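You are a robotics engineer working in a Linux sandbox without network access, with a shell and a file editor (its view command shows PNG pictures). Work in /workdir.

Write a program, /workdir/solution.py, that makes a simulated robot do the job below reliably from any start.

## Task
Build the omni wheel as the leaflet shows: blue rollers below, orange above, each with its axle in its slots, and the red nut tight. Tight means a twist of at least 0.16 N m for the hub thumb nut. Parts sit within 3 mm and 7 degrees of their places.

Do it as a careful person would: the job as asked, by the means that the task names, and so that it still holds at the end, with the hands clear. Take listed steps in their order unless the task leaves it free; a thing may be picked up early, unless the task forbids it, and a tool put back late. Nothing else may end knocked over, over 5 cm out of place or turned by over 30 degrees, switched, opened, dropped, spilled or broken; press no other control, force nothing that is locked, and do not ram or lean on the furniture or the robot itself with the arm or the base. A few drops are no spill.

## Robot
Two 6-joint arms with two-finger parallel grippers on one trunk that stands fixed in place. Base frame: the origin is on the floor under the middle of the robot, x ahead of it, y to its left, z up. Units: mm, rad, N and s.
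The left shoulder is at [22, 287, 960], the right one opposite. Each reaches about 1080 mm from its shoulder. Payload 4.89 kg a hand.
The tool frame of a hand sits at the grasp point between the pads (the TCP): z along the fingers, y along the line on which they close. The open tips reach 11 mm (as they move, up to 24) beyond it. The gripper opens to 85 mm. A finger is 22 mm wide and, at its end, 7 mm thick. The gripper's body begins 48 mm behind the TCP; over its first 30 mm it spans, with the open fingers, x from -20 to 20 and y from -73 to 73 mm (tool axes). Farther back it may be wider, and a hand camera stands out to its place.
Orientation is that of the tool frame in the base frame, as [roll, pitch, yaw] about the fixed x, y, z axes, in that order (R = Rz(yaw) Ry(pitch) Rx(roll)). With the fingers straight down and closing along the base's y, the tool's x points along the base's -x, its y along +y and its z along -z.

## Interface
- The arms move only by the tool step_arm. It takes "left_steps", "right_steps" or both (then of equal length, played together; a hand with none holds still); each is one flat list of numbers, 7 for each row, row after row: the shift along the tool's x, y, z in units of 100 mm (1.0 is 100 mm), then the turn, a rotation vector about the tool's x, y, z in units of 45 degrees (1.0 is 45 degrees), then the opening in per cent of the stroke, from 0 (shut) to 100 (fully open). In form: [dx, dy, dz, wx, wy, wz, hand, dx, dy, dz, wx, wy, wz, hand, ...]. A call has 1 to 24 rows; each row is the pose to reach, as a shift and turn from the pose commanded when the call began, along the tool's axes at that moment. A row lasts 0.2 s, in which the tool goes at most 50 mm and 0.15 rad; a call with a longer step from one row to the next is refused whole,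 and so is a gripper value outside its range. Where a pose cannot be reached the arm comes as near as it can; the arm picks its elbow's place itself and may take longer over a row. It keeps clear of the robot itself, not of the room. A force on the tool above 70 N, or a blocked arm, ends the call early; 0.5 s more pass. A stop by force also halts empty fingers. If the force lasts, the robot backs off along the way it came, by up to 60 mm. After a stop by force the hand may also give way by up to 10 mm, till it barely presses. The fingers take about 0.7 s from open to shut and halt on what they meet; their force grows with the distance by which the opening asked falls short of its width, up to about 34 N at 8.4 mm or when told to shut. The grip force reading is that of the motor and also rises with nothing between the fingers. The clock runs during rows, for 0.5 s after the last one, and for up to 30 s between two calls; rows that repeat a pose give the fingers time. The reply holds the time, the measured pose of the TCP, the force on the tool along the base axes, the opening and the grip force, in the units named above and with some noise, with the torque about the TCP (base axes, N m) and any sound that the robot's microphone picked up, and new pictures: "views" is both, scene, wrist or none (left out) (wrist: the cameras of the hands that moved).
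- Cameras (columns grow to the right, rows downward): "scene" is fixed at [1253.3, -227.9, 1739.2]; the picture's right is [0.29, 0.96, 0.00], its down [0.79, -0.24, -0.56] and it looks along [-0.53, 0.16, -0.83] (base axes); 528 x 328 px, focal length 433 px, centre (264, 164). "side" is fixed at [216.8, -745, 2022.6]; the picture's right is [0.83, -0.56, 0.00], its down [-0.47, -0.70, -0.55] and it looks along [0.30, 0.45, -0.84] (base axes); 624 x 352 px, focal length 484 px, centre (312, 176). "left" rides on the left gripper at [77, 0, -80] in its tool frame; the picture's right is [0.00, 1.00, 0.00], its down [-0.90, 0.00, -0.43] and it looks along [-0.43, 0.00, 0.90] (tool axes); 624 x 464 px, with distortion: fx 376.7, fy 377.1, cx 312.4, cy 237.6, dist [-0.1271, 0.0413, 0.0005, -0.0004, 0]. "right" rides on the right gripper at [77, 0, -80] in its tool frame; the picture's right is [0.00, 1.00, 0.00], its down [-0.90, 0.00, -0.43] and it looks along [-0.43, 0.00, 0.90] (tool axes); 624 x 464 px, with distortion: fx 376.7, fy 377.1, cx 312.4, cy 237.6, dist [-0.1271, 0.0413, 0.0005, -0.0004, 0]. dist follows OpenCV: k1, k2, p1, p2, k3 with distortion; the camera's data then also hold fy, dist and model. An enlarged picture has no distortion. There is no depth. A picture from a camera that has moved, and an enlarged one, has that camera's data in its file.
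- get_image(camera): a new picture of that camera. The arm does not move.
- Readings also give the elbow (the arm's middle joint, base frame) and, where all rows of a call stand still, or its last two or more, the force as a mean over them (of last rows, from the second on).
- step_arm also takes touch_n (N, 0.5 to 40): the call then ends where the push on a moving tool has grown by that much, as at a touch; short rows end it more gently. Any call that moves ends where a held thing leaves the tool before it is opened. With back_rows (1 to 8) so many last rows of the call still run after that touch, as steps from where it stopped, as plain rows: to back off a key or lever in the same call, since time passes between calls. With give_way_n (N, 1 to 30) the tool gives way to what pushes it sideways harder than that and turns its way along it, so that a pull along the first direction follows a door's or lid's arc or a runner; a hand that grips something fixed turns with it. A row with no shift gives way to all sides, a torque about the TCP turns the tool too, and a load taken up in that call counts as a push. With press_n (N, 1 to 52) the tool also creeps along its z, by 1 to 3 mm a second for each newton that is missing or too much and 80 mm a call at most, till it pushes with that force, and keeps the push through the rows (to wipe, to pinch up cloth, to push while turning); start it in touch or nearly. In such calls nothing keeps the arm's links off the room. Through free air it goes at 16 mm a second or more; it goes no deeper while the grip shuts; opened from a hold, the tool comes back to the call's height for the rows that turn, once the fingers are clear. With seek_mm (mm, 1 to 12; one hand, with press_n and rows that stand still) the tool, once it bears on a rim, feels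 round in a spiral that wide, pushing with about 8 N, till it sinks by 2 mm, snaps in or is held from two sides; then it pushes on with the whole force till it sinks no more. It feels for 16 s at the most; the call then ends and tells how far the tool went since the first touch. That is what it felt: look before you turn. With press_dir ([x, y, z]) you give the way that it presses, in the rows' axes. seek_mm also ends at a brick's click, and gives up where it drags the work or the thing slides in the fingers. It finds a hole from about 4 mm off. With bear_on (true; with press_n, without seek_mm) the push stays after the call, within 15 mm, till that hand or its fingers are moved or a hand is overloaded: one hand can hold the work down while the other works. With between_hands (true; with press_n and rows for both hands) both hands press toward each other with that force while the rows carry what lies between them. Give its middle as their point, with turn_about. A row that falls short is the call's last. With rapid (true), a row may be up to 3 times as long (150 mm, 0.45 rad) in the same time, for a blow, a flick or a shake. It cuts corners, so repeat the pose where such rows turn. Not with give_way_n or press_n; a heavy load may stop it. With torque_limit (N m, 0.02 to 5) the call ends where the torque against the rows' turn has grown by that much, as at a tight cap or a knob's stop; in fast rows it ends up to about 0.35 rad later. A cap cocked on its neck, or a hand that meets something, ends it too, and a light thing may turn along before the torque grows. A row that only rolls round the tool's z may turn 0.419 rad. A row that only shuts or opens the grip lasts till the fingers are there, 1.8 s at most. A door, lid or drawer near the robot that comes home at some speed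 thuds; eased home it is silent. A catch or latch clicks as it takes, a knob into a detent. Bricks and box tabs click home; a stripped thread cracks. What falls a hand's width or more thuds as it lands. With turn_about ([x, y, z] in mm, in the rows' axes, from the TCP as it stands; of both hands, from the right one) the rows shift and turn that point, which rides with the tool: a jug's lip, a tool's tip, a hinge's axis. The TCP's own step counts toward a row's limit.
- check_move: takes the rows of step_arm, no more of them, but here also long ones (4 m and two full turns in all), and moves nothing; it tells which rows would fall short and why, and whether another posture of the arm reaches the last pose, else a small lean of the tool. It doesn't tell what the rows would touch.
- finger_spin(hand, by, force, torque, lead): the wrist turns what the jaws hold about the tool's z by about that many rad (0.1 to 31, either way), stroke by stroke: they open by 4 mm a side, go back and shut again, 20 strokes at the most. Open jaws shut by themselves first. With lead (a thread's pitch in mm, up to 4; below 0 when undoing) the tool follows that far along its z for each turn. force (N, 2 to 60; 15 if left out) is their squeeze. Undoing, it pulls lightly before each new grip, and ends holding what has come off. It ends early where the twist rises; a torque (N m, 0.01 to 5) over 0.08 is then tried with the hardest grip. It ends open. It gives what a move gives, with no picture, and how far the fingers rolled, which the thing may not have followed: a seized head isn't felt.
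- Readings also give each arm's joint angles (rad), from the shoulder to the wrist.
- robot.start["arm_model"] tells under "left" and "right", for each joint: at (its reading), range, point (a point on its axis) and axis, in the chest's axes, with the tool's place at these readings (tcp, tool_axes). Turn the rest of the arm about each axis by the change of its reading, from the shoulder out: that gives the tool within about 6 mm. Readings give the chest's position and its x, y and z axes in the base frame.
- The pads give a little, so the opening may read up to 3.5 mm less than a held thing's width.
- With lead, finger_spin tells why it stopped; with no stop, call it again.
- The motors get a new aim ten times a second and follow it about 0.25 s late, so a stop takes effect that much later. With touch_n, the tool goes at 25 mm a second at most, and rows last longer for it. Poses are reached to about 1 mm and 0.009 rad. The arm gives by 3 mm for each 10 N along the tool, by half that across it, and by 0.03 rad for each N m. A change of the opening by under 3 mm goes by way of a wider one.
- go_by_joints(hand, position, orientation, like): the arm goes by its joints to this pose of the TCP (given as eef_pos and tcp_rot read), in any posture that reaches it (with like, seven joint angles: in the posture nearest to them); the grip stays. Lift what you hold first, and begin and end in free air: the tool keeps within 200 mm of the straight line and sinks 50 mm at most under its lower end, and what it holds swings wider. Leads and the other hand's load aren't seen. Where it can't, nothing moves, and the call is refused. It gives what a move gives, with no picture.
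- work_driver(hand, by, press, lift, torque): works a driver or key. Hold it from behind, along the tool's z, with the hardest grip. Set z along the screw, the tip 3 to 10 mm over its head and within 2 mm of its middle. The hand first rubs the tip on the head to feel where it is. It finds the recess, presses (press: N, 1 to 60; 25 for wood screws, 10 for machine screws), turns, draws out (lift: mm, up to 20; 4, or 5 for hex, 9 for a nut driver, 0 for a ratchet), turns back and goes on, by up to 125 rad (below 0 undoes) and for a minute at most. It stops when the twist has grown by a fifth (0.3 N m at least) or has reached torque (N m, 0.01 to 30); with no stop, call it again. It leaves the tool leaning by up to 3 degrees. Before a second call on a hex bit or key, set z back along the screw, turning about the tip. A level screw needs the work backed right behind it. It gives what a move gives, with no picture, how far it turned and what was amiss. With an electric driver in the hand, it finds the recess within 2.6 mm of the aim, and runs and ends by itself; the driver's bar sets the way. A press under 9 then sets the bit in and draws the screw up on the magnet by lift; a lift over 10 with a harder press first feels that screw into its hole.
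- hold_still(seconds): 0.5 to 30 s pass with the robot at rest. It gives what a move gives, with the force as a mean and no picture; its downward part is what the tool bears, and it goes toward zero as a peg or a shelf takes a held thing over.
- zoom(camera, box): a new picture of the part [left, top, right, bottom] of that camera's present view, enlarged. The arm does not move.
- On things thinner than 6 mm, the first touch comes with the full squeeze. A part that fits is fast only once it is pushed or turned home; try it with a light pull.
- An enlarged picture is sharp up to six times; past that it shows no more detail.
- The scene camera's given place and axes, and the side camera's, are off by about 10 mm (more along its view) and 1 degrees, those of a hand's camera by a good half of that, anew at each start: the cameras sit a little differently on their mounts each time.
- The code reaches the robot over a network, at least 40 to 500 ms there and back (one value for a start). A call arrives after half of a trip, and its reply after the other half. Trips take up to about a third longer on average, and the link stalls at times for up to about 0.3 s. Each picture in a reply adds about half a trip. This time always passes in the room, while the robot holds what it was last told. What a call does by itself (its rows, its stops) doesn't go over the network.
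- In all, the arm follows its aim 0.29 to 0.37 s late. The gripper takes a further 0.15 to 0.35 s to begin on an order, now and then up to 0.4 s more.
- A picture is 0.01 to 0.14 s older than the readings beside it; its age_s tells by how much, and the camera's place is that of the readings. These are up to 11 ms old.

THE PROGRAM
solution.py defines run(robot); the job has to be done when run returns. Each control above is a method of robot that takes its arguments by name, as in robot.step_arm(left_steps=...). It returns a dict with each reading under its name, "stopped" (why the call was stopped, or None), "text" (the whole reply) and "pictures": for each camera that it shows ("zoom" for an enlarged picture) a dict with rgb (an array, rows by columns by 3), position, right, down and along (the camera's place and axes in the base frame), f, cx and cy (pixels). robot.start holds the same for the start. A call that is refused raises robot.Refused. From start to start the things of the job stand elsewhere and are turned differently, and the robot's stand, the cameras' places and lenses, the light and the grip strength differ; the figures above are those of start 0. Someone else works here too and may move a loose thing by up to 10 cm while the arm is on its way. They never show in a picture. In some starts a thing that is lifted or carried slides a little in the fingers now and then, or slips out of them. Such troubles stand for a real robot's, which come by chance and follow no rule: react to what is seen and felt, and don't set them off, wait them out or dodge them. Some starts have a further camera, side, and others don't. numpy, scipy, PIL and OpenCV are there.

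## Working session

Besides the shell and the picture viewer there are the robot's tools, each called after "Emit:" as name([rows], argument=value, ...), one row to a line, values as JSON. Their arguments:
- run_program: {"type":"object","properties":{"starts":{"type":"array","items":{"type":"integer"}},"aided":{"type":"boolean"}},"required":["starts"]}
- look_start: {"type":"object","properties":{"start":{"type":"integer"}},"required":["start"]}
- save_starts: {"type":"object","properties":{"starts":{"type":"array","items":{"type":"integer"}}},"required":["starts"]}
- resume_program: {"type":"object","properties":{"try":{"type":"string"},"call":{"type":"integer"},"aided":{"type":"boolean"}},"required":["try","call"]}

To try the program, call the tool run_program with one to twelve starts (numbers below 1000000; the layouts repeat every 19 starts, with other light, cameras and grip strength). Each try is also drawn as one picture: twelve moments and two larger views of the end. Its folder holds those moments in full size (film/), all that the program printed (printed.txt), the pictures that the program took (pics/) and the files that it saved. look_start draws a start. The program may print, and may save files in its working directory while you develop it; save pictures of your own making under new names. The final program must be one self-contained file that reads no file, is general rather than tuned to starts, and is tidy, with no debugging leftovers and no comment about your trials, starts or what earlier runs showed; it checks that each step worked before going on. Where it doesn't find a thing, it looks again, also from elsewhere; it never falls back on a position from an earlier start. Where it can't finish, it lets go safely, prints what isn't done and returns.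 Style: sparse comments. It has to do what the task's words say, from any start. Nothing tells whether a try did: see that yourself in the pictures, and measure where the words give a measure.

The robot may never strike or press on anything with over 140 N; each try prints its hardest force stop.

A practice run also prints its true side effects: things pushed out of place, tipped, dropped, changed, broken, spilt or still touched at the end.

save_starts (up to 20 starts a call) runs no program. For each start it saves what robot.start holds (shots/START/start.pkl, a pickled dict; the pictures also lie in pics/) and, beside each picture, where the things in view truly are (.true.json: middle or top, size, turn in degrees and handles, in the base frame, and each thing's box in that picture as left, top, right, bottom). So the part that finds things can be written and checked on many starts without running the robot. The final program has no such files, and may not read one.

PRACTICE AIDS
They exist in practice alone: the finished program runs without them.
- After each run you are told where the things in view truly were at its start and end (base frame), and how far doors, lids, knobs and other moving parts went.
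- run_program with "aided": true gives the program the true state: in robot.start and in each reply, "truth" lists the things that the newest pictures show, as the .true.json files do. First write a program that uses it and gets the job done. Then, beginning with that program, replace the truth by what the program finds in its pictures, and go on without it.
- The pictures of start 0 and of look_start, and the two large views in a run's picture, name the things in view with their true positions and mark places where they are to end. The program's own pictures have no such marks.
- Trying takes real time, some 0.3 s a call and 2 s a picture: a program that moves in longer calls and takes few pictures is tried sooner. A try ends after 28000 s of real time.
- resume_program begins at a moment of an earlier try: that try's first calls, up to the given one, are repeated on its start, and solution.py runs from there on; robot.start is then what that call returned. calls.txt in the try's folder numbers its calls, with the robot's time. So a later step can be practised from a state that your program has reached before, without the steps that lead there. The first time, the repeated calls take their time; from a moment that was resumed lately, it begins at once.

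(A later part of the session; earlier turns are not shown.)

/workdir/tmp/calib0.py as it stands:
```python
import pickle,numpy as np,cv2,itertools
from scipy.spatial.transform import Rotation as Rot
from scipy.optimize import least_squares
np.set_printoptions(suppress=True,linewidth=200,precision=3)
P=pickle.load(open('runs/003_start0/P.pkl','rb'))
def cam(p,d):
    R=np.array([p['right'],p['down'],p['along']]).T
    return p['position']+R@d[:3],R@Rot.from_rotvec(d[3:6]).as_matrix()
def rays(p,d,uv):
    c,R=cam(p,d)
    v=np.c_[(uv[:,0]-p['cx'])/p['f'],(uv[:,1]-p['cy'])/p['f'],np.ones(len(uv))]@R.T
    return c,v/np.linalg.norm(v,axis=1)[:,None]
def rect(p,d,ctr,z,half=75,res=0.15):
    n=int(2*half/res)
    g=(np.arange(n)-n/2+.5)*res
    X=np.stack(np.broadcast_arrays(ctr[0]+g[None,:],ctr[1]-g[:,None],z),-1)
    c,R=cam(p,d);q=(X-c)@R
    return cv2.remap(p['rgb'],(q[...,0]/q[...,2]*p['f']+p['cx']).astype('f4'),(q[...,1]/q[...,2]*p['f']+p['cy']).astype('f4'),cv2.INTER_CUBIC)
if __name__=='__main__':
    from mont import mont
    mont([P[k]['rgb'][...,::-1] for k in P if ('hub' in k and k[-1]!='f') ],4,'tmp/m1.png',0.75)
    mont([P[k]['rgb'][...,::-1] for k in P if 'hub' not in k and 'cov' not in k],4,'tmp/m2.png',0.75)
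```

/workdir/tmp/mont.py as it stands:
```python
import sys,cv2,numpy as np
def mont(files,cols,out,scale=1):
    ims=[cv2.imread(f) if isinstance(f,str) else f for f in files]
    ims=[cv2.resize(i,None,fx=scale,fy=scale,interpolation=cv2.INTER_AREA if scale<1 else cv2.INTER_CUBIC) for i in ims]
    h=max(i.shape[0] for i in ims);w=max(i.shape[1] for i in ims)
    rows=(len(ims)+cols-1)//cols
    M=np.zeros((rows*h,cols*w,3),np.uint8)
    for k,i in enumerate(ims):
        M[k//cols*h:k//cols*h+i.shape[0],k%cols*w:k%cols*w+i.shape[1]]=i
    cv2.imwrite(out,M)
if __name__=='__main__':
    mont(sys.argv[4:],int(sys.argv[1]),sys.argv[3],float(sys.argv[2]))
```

View /workdir/tmp/m1.png

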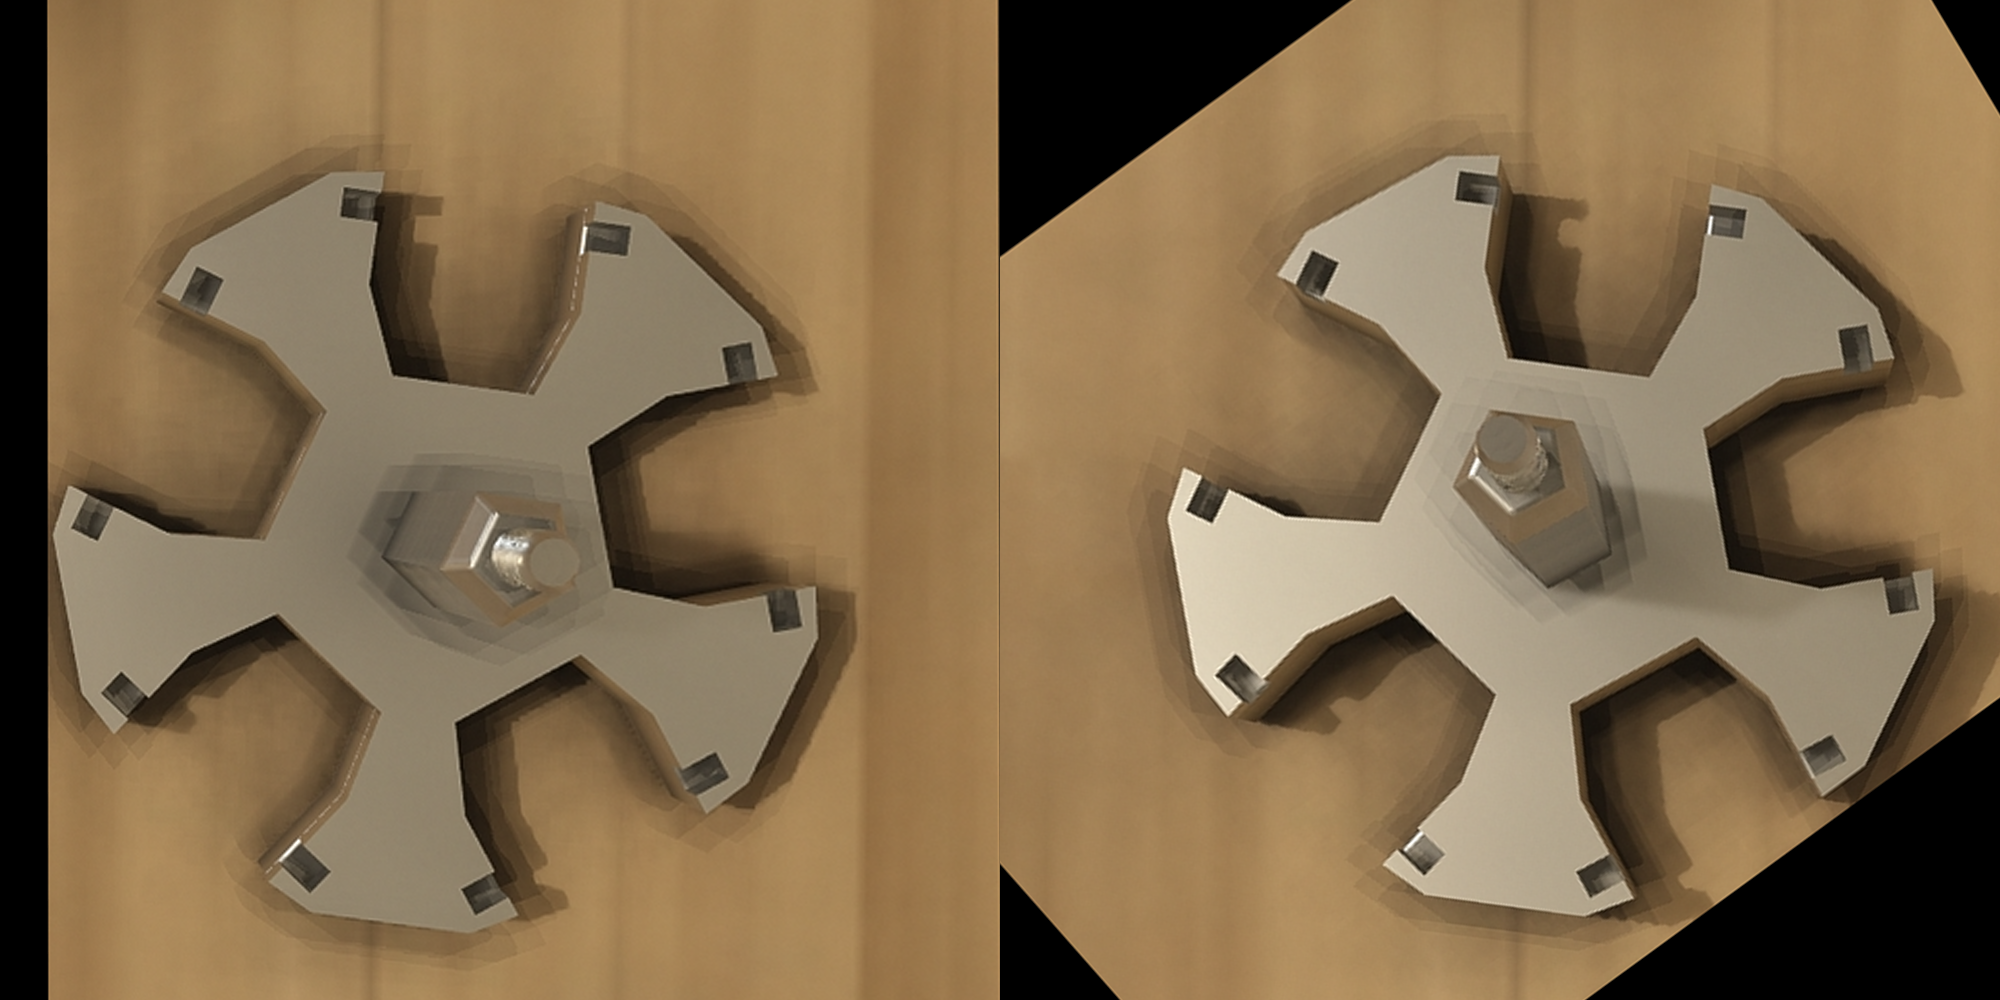

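```bash
cd /workdir; cat > tmp/calib2.py <<'E'
from calib0 import *
from mont import mont
from scipy.ndimage import map_coordinates,gaussian_filter
def proj(p,d,X):
    c,R=cam(p,d);q=(X-c)@R
    return np.stack([q[...,0]/q[...,2]*p['f']+p['cx'],q[...,1]/q[...,2]*p['f']+p['cy']],-1)
def outline(g,slots=True):
    ub,vb,u1,vw,s0,s1,vs,uo,u2,v2=g
    h=[(ub,vb),(u1,vw)]+([(s0,vw),(s0,vs),(s1,vs),(s1,vw)] if slots else [])+[(uo,vw),(u2,v2)]
    one=np.array([(u,-v) for u,v in h[::-1]]+h)
    out=[]
    for k in range(5):
        a=k*2*np.pi/5;out.append(one@np.array([[np.cos(a),np.sin(a)],[-np.sin(a),np.cos(a)]]))
    return np.concatenate(out)
def samples(poly,ref,step=1.5,m=0.9):
    A=[];T=[]
    for i in range(len(poly)):
        a,b=poly[i],poly[(i+1)%len(poly)];L=np.linalg.norm(ref[(i+1)%len(poly)]-ref[i])
        for t in np.linspace(m/L,1-m/L,max(1,int(round(L/step)))):
            A.append(a+(b-a)*t);T.append((b-a)/np.linalg.norm(b-a))
    A=np.array(A);T=np.array(T);return A,np.c_[T[:,1],-T[:,0]]
def place(A,h):
    c,s=np.cos(h[3]),np.sin(h[3]);return np.c_[A@np.array([[c,s],[-s,c]])+h[:2],np.full(len(A),h[2])]
def search(p,d,A,N,h,rng,gray=True):
    s=np.arange(-rng-.6,rng+.61,0.1)
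    X=place((A[:,None]+N[:,None]*s[None,:,None]).reshape(-1,2),h).reshape(len(A),len(s),3)
    uv=proj(p,d,X).astype('f4')
    pr=cv2.remap(p['rgb'].astype('f4'),uv[...,0],uv[...,1],cv2.INTER_LINEAR,borderValue=(np.nan,)*3)
    pr=np.log(pr+8)
    G=gaussian_filter(pr,(0,2,0),order=(0,1,0))
    m=np.sqrt(G.mean(-1)**2+(2*(G[...,0]-G[...,2]))**2*gray)
    if gray:
        sat=pr[...,0]-pr[...,2];ins=np.roll(sat,6,1);lum=np.roll(pr.mean(-1),6,1)
        m=m*np.exp(-np.clip(ins-0.42,0,9)**2/0.02)*(lum>4.3)
    else: m=np.clip(-G.mean(-1),0,9)+.5*np.clip(G.mean(-1),0,9)
    m=np.nan_to_num(m);m[:,:6]=0;m[:,-6:]=0
    m=np.sqrt(m)
    k=(m*np.exp(-s**2/(2*rng**2))).argmax(1);i=np.arange(len(A))
    return uv[i,k],m[i,k]>0.07
def back(p,d,uv,h):
    c,v=rays(p,d,uv);X=c+v*((h[2]-c[2])/v[:,2])[:,None]
    cs,s=np.cos(h[3]),np.sin(h[3]);return (X[:,:2]-h[:2])@np.array([[cs,-s],[s,cs]])
if __name__=='__main__':
    g=np.array([26,11.3,40,17,50.5,55.5,23.3,58.5,57.5,25.]);ref=outline(g)
    keys=[k for k in P if 'hub' in k and k[-1]!='f']
    # per view first
    H={}
    A,N=samples(outline(g),ref)
    for k in keys:
        p=P[k];im=rect(p,np.zeros(6),[799,-33],754,half=80,res=0.5).astype('f4')+8
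        m=((np.log(im[...,0]/im[...,2])<0.45)&(im.mean(-1)>70)).astype('f4')
        best=None
        for a in np.radians(np.arange(76,90,2)):
            t=np.zeros((270,270),'f4');q=place(outline(g),[0,0,0,a])
            cv2.fillPoly(t,[np.int32(np.c_[q[:,0]*2+134.5,134.5-q[:,1]*2]*16)],1,shift=4)
            r=cv2.matchTemplate(m,t,cv2.TM_CCOEFF_NORMED);_,mx,_,l=cv2.minMaxLoc(r)
            if best is None or mx>best[0]: best=(mx,np.array([799+(l[0]-25)/2,-33-(l[1]-25)/2,754,a]))
        h=best[1]
        for rng in [3,2,1]:
            uv,ok=search(p,np.zeros(6),A,N,h,rng)
            h=least_squares(lambda h:((back(p,np.zeros(6),uv,h)-A)*N).sum(1)[ok],h,loss='cauchy',f_scale=.3).x
        H[k]=h;print(k,round(best[0],2),h,np.degrees(h[3]),ok.mean())
    obs={k:search(P[k],np.zeros(6),A,N,H[k],1) for k in keys}
    x=np.r_[np.zeros(12),H[keys[0]],g]
    for it in range(4):
        def res(x):
            A,N=samples(outline(x[16:]),ref)
            return np.concatenate([((back(P[k],x[:6] if k[0]=='L' else x[6:12],obs[k][0],x[12:16])-A)*N).sum(1)[obs[k][1]] for k in keys])
        s=least_squares(res,x,loss='cauchy',f_scale=3 if it==0 else .15,x_scale='jac');x=s.x
        print(x[:6],x[6:12],x[12:16],x[16:],np.median(abs(s.fun)))
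        A,N=samples(outline(x[16:]),ref)
        obs={k:search(P[k],x[:6] if k[0]=='L' else x[6:12],A,N,x[12:16],0.8) for k in keys}
    for k in keys:
        d=x[:6] if k[0]=='L' else x[6:12];uv,ok=obs[k]
        h=least_squares(lambda h:((back(P[k],d,uv,h)-A)*N).sum(1)[ok],x[12:16],loss='cauchy',f_scale=.15).x
        print(k,h-x[12:16])
    np.save('tmp/x0.npy',x)
E
python3 tmp/calib2.py
```

```text
Lhub0 0.91 [790.772 -40.588 750.761   1.436] 82.26314826670333 0.9980582524271845
Lhub1 0.93 [790.071 -40.402 752.249   1.436] 82.25986365738079 1.0
Lhub2 0.79 [793.236 -40.325 747.895   1.436] 82.27276866526863 0.9669902912621359
Lhub3 0.91 [788.401 -33.23  750.811   1.436] 82.2515148960919 1.0
Lhub4 0.93 [791.818 -26.582 751.71    1.436] 82.24955015853295 1.0
Lhub5 0.86 [791.756 -28.885 748.316   1.435] 82.20270354566448 0.9844660194174757
Lhub6 0.92 [788.309 -34.124 750.256   1.436] 82.25331023005701 0.9980582524271845
Lhub7 0.92 [797.573 -43.957 750.473   1.436] 82.26874322470506 1.0
Lhub8 0.93 [804.448 -42.202 751.652   1.437] 82.31381058933971 0.9922330097087378
Lhub9 0.94 [807.898 -37.273 752.479   1.436] 82.26322081560797 1.0
Lhub10 0.82 [801.613 -41.765 748.664   1.436] 82.26995889351245 0.9805825242718447
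Rhub0 0.9 [800.803 -39.114 750.172   1.432] 82.07493279821503 0.9980582524271845
Rhub1 0.82 [802.541 -38.872 751.14    1.43 ] 81.95146802513237 0.9495145631067962
Rhub2 0.92 [794.46  -35.407 749.946   1.432] 82.06084128903657 1.0
Rhub3 0.88 [804.813 -35.206 750.706   1.432] 82.03186607711329 0.9825242718446602
Rhub4 0.92 [803.889 -33.119 750.206   1.433] 82.07803441023773 0.9941747572815534
[ 6.683  6.898 -3.743 -0.007 -0.001 -0.006] [ 6.52  -0.159 -8.705 -0.002 -0.006 -0.009] [798.349 -34.304 755.47    1.441] [26.453 11.579 40.615 17.332 50.921 55.677 23.549 59.129 57.944 25.785] 0.17082213626801815
[ 7.311  6.661 -1.144 -0.007 -0.004 -0.003] [ 8.279 -0.43  -6.092 -0.002 -0.012 -0.008] [798.171 -34.315 755.27    1.438] [26.219 11.505 40.244 17.204 50.428 55.111 23.336 58.563 57.372 25.615] 0.09248506722133684
[ 7.385  6.594 -0.745 -0.008 -0.004 -0.003] [ 8.662 -0.466 -5.718 -0.002 -0.013 -0.008] [798.137 -34.314 755.237   1.438] [26.191 11.494 40.2   17.185 50.356 55.022 23.3   58.479 57.272 25.61 ] 0.0920346855433939
[ 7.402  6.558 -0.643 -0.008 -0.004 -0.003] [ 8.779 -0.509 -5.603 -0.002 -0.014 -0.008] [798.129 -34.315 755.225   1.438] [26.186 11.491 40.19  17.177 50.342 54.996 23.294 58.46  57.252 25.605] 0.09637601018949149
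Lhub0 [ 0.023 -0.023  0.042  0.   ]
Lhub1 [ 0.047  0.117 -0.034  0.   ]
Lhub2 [ 0.06   0.033  0.101 -0.001]
Lhub3 [-0.11   0.108  0.133 -0.   ]
Lhub4 [-0.058 -0.071  0.149  0.   ]
Lhub5 [-0.083 -0.022 -0.09  -0.001]
Lhub6 [-0.107 -0.018 -0.048  0.   ]
Lhub7 [ 0.076  0.018 -0.207  0.   ]
Lhub8 [ 0.057 -0.082  0.097  0.001]
Lhub9 [-0.085 -0.006 -0.043  0.   ]
Lhub10 [-0.246  0.008  0.045 -0.   ]
Rhub0 [0.208 0.281 0.199 0.   ]
Rhub1 [ 0.11   0.079 -0.097 -0.002]
Rhub2 [ 0.782  0.356 -0.081  0.002]
Rhub3 [ 0.114 -0.159 -0.001 -0.001]
Rhub4 [ 0.538 -0.49   0.267  0.001]
```

```bash
cd /workdir; cat > tmp/calib3.py <<'E'
from calib2 import *
x=np.load('tmp/x0.npy');ref=outline(x[16:])
keys=[k for k in P if 'hub' in k and k[-1]!='f']
A,N=samples(outline(x[16:]),ref)
for it in range(5):
    obs={}
    for k in keys:
        d=x[:6] if k[0]=='L' else x[6:12]
        h=x[12:16]
        for rng in [1.5,.8]:
            uv,ok=search(P[k],d,A,N,h,rng)
            h=least_squares(lambda h:((back(P[k],d,uv,h)-A)*N).sum(1)[ok],h,loss='cauchy',f_scale=.15).x
        obs[k]=uv,ok
    def res(x):
        A,N=samples(outline(x[16:]),ref)
        return np.concatenate([((back(P[k],x[:6] if k[0]=='L' else x[6:12],obs[k][0],x[12:16])-A)*N).sum(1)[obs[k][1]] for k in keys])
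    s=least_squares(res,x,loss='soft_l1',f_scale=.2,x_scale='jac');x=s.x
    print(x[:6],x[6:12],x[12:16],x[16:],np.median(abs(s.fun)))
    A,N=samples(outline(x[16:]),ref)
    if it>1: break
for k in keys:
    d=x[:6] if k[0]=='L' else x[6:12];uv,ok=obs[k]
    h=least_squares(lambda h:((back(P[k],d,uv,h)-A)*N).sum(1)[ok],x[12:16],loss='cauchy',f_scale=.15).x
    print(k,(h-x[12:16])*[1,1,1,1000])
np.save('tmp/x1.npy',x)
def ex(i): return np.clip((i/255.)**0.6*400-40,0,255).astype('u1')
ims=[ex(rect(P['Lspk1'],x[:6],[876,294],772,half=75,res=0.15)),rect(P['Rcov1'],x[6:12],[836,-262],758,half=75,res=0.15)]
mont([i[...,::-1] for i in ims],2,'tmp/m1.png')
E
python3 tmp/calib3.py
```

```text
[ 7.086  6.668 -2.041 -0.008 -0.003 -0.005] [ 7.984 -0.371 -7.031 -0.002 -0.011 -0.01 ] [798.214 -34.309 755.367   1.44 ] [26.317 11.542 40.391 17.256 50.587 55.267 23.404 58.745 57.529 25.733] 0.12242887731346763
[ 7.088  6.674 -2.107 -0.008 -0.003 -0.005] [ 7.961 -0.386 -7.078 -0.002 -0.011 -0.01 ] [798.216 -34.309 755.366   1.44 ] [26.326 11.545 40.407 17.261 50.6   55.28  23.408 58.761 57.544 25.739] 0.12444449049007789
[ 7.097  6.681 -2.131 -0.008 -0.003 -0.005] [ 7.951 -0.383 -7.101 -0.002 -0.011 -0.01 ] [798.216 -34.31  755.367   1.44 ] [26.328 11.547 40.416 17.262 50.604 55.283 23.41  58.765 57.549 25.742] 0.12472096749234679
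Lhub0 [-0.027 -0.033  0.084  0.235]
Lhub1 [ 0.024  0.116 -0.014  0.237]
Lhub2 [ 0.072  0.048  0.069 -0.467]
Lhub3 [-0.188  0.087  0.143 -0.019]
Lhub4 [-0.159 -0.153  0.17   0.196]
Lhub5 [-0.201 -0.039 -0.117 -0.67 ]
Lhub6 [-0.081 -0.103 -0.274  0.072]
Lhub7 [ 0.015  0.02  -0.223  0.43 ]
Lhub8 [-0.003 -0.07   0.145  0.926]
Lhub9 [-0.213  0.029 -0.024  0.394]
Lhub10 [-0.385 -0.021  0.075 -0.123]
Rhub0 [0.321 0.214 0.23  0.06 ]
Rhub1 [ 0.237  0.073 -0.194 -2.544]
Rhub2 [1.236 0.555 0.129 0.372]
Rhub3 [ 0.2   -0.236  0.012 -1.197]
Rhub4 [ 0.672 -0.469  0.339  0.63 ]
```

View /workdir/tmp/m1.png

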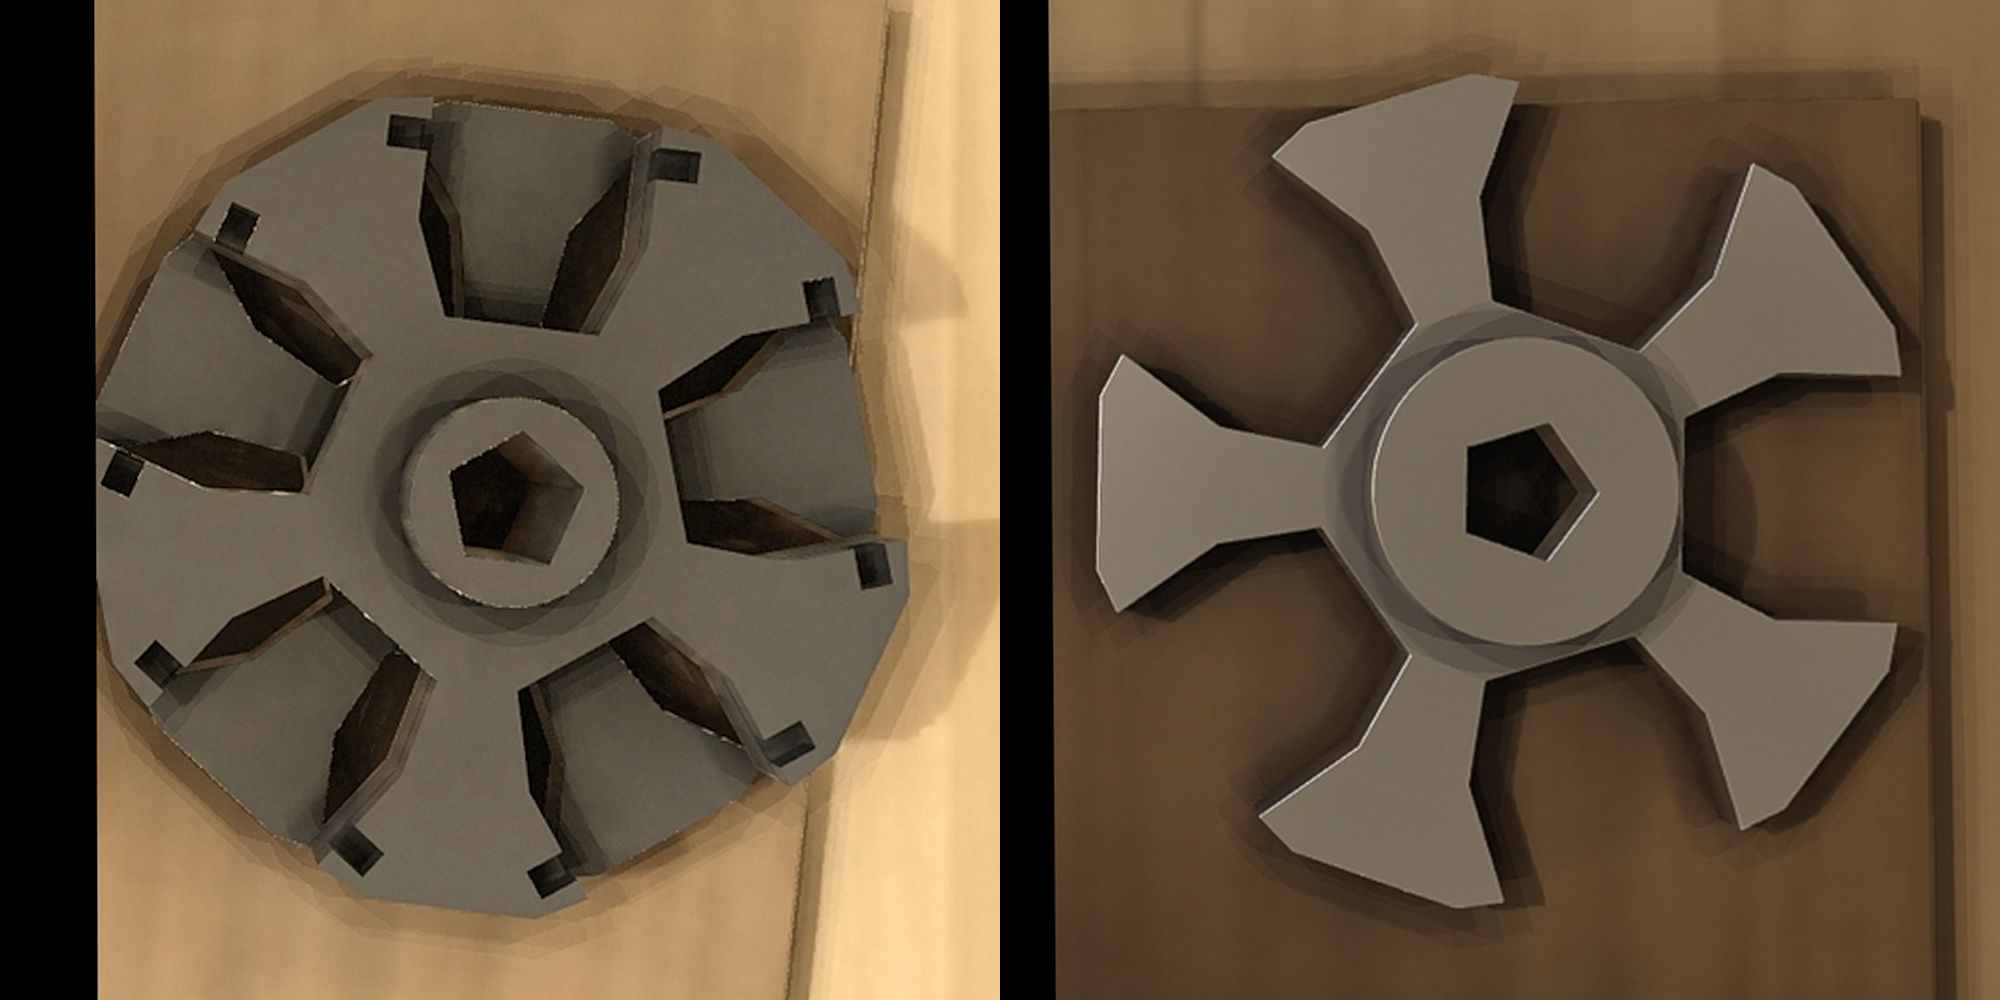

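```bash
cd /workdir; cat > tmp/calib4.py <<'E'
from calib2 import *
x1=np.load('tmp/x1.npy');ref=outline(x1[16:])
out={}
for arm,mode in [('L',0),('L',1),('R',0),('R',2)]:
    keys=[k for k in P if k.startswith(arm+'hub') and k[-1]!='f']
    x=np.r_[x1[:6] if arm=='L' else x1[6:12],x1[12:],1]
    A,N=samples(outline(x[10:20]),ref);obs={}
    for k in keys:
        h=x[6:10]
        for rng in [1.5,.8,.5]:
            uv,ok=search(P[k],x[:6],A,N,h,rng)
            h=least_squares(lambda h:((back(P[k],x[:6],uv,h)-A)*N).sum(1)[ok],h,loss='cauchy',f_scale=.15).x
        obs[k]=uv,ok
    def res(x):
        A,N=samples(outline(x[10:20] if mode<2 else out['L0'][10:20]),ref)
        return np.r_[np.concatenate([((back({**P[k],'f':P[k]['f']*(x[20] if mode==1 else 1)},x[:6],obs[k][0],x[6:10])-A)*N).sum(1)[obs[k][1]] for k in keys]),(x[20]-1)*1e-3,(x[10:20]-x1[16:])*1e-3]
    s=least_squares(res,x,loss='soft_l1',f_scale=.2,x_scale='jac');x=s.x;out[arm+str(mode)]=x
    print(arm,mode,x,np.median(abs(s.fun)))
    A,N=samples(outline(x[10:20] if mode<2 else out['L0'][10:20]),ref)
    for k in keys:
        uv,ok=obs[k];p={**P[k],'f':P[k]['f']*(x[20] if mode==1 else 1)}
        h=least_squares(lambda h:((back(p,x[:6],uv,h)-A)*N).sum(1)[ok],x[6:10],loss='cauchy',f_scale=.15).x
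        print('  ',k,(h-x[6:10])*[1,1,1,1000])
pickle.dump(out,open('tmp/cal0.pkl','wb'))
E
python3 tmp/calib4.py
```

```text
L 0 [  7.121   6.843  -2.215  -0.007  -0.003  -0.006 798.084 -34.316 755.28    1.441  26.338  11.55   40.424  17.268  50.617  55.301  23.421  58.784  57.568  25.755   1.   ] 0.0813097315538519
   Lhub0 [ 0.042 -0.028  0.095  0.074]
   Lhub1 [0.082 0.112 0.043 0.057]
   Lhub2 [ 0.226  0.046 -0.01  -0.446]
   Lhub3 [-0.097  0.134  0.14  -0.199]
   Lhub4 [-0.021 -0.076  0.203  0.004]
   Lhub5 [-0.086 -0.038 -0.162 -0.735]
   Lhub6 [-0.023 -0.052 -0.288 -0.098]
   Lhub7 [ 0.105 -0.035 -0.22   0.24 ]
   Lhub8 [ 0.12  -0.128  0.17   0.778]
   Lhub9 [-0.033 -0.029  0.021  0.246]
   Lhub10 [-0.249 -0.014  0.024 -0.182]
L 1 [  6.986   6.912  -1.659  -0.007  -0.002  -0.007 798.082 -34.321 755.292   1.442  26.498  11.62   40.67   17.373  50.921  55.633  23.562  59.136  57.913  25.908   0.992] 0.08302008908616373
   Lhub0 [ 0.054 -0.019  0.101  0.088]
   Lhub1 [0.077 0.104 0.048 0.006]
   Lhub2 [ 0.198  0.038 -0.001 -0.329]
   Lhub3 [-0.097  0.138  0.139 -0.188]
   Lhub4 [-0.026 -0.073  0.213 -0.021]
   Lhub5 [-0.089 -0.062 -0.186 -0.661]
   Lhub6 [-0.046 -0.023 -0.206 -0.11 ]
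   Lhub7 [ 0.099 -0.028 -0.223  0.246]
   Lhub8 [ 0.125 -0.133  0.172  0.76 ]
   Lhub9 [-0.032 -0.035  0.031  0.208]
   Lhub10 [-0.227  0.008  0.002 -0.119]
R 0 [  5.544  -0.288  -4.584  -0.003  -0.003  -0.016 799.179 -34.245 754.907   1.447  26.158  11.481  40.148  17.148  50.286  54.929  23.256  58.391  57.18   25.601   1.   ] 0.042508986553527334
   Rhub0 [-0.012 -0.096 -0.033  0.13 ]
   Rhub1 [-0.109  0.02   0.076 -0.594]
   Rhub2 [ 0.041 -0.048 -0.157  0.028]
   Rhub3 [-0.016  0.025  0.03   0.126]
   Rhub4 [-0.001  0.005  0.047  0.295]
R 2 [  5.671  -0.372  -6.377  -0.003  -0.003  -0.015 799.172 -34.25  754.929   1.447  26.328  11.547  40.416  17.262  50.604  55.283  23.41   58.765  57.549  25.742   1.   ] 0.04015489801770207
   Rhub0 [-0.015 -0.105 -0.003  0.153]
   Rhub1 [ 0.037  0.023 -0.049 -0.645]
   Rhub2 [ 0.036 -0.037 -0.134  0.065]
   Rhub3 [-0.056  0.004  0.068  0.095]
   Rhub4 [ 0.001 -0.008  0.075  0.337]
```

```bash
cd /workdir; cat > tmp/calib5.py <<'E'
from calib2 import *
C=pickle.load(open('tmp/cal0.pkl','rb'));dL=C['L0'][:6];dR=C['R2'][:6];g0=C['L0'][10:20];ref=outline(g0)
def ex(i): return np.clip((i/255.)**0.6*400-40,0,255).astype('u1')
def circ(r,n=40): a=np.arange(n)*2*np.pi/n;return np.c_[np.cos(a),np.sin(a)]*r
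def fit(keys,d,shape,g,h,gray,inv=False,rngs=(2.5,1.5,.8,.5),fixyaw=False):
    ref=shape(g);x=np.r_[h,g]
    def sm(g):
        A,N=samples(shape(g),ref,m=min(.9,np.linalg.norm(ref[1]-ref[0])/2));return A,(-N if inv else N)
    for rng in rngs:
        A,N=sm(x[4:]);obs={k:search(P[k],d,A,N,x[:4],rng,gray) for k in keys}
        def res(x):
            A,N=sm(x[4:])
            return np.r_[np.concatenate([((back(P[k],d,obs[k][0],x[:4])-A)*N).sum(1)[obs[k][1]] for k in keys]),(x[3]-h[3])*(100 if fixyaw else 1e-3)]
        s=least_squares(res,x,loss='cauchy',f_scale=rng/4,x_scale='jac');x=s.x
    print(x,np.median(abs(s.fun)));return x
if __name__=='__main__':
    ks=[k for k in P if 'spk' in k];kc=[k for k in P if 'cov' in k]
    s=fit(ks,dL,outline,g0,[877,293.5,773,np.radians(83)],False)
    b=fit(ks,dL,lambda g:circ(g[0]),[15.],[*s[:2],781,0],False,fixyaw=True)
    p=fit(ks,dL,lambda g:circ(g[0],5),[10.],[*s[:2],781,s[3]],False,True)
    c=fit(kc,dR,lambda g:outline(np.r_[g[:4],0,0,0,g[4:]],False),g0[[0,1,2,3,7,8,9]],[838.5,-261,758,0],True)
    b=fit(kc,dR,lambda g:circ(g[0]),[22.],[*c[:2],767,0],False,fixyaw=True)
    p=fit(kc,dR,lambda g:circ(g[0],5),[10.],[*c[:2],767,c[3]],False,True)
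    kn=[k for k in P if 'nut' in k]
    n=fit(kn,dR,lambda g:circ(g[0],16),[5.9],[637,-353,756,0],False,fixyaw=True,rngs=(1,.8,.5))
    # side elevations
    def elev(p,d,ctr,half=(70,45),res=0.12):
        c,R=cam(p,d);v=ctr-c;v[2]=0;v/=np.linalg.norm(v);r=np.array([v[1],-v[0],0])
        a=np.arange(-half[0],half[0],res);z=np.arange(half[1],-half[1],-res)
        X=ctr+a[None,:,None]*r+z[:,None,None]*np.array([0,0,1]);uv=proj(p,d,X).astype('f4')
        im=cv2.remap(p['rgb'],uv[...,0],uv[...,1],cv2.INTER_CUBIC)
        for zz in range(740,830,5):
            y=int((ctr[2]+half[1]-zz)/res);cv2.line(im,(0,y),(im.shape[1]//2-int(12/res),y),(0,255,0),1);cv2.putText(im,str(zz),(0,y),0,.5,(255,255,0))
        return im[...,::-1]
    P2=pickle.load(open('runs/002_start0/P.pkl','rb'))
    hc=np.r_[C['L0'][6:8],780]
    mont([elev(P2['hub_obl2z'],dL,hc.copy(),(25,42),.08),elev(P['Lhub2'],dL,hc.copy(),(25,42),.08),elev(P['Lhub5'],dL,hc.copy(),(25,42),.08)],3,'tmp/m1.png')
    ims=[rect(P['Lrol1'],dL,[650,139],750.7,half=28,res=.06),rect(P2['rol_topz'],dL,[650,139],750.7,half=28,res=.06)]
    mont([i[...,::-1] for i in ims],2,'tmp/m2.png')
E
python3 tmp/calib5.py
```

```text
[876.016 293.946 772.062   1.448  26.341  11.566  40.476  17.323  50.706  55.381  23.449  58.805  57.576  25.788] 0.08405695220511136
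[875.973 293.935 781.328   0.     15.207] 0.08727714748063713
[875.997 293.951 781.315   1.449  10.396] 0.08812820771191651
[ 837.55  -261.136  757.675   -0.013   26.317   11.561   40.458   18.405   58.757   57.551   25.747] 0.08833892096652984
[ 837.492 -261.114  767.796   -0.      22.216] 0.08656808678513647
[ 837.521 -261.123  767.814   -0.01    10.333] 0.09126665107550035
[ 637.493 -353.293  756.401    0.       6.095] 0.1021588916807234
```

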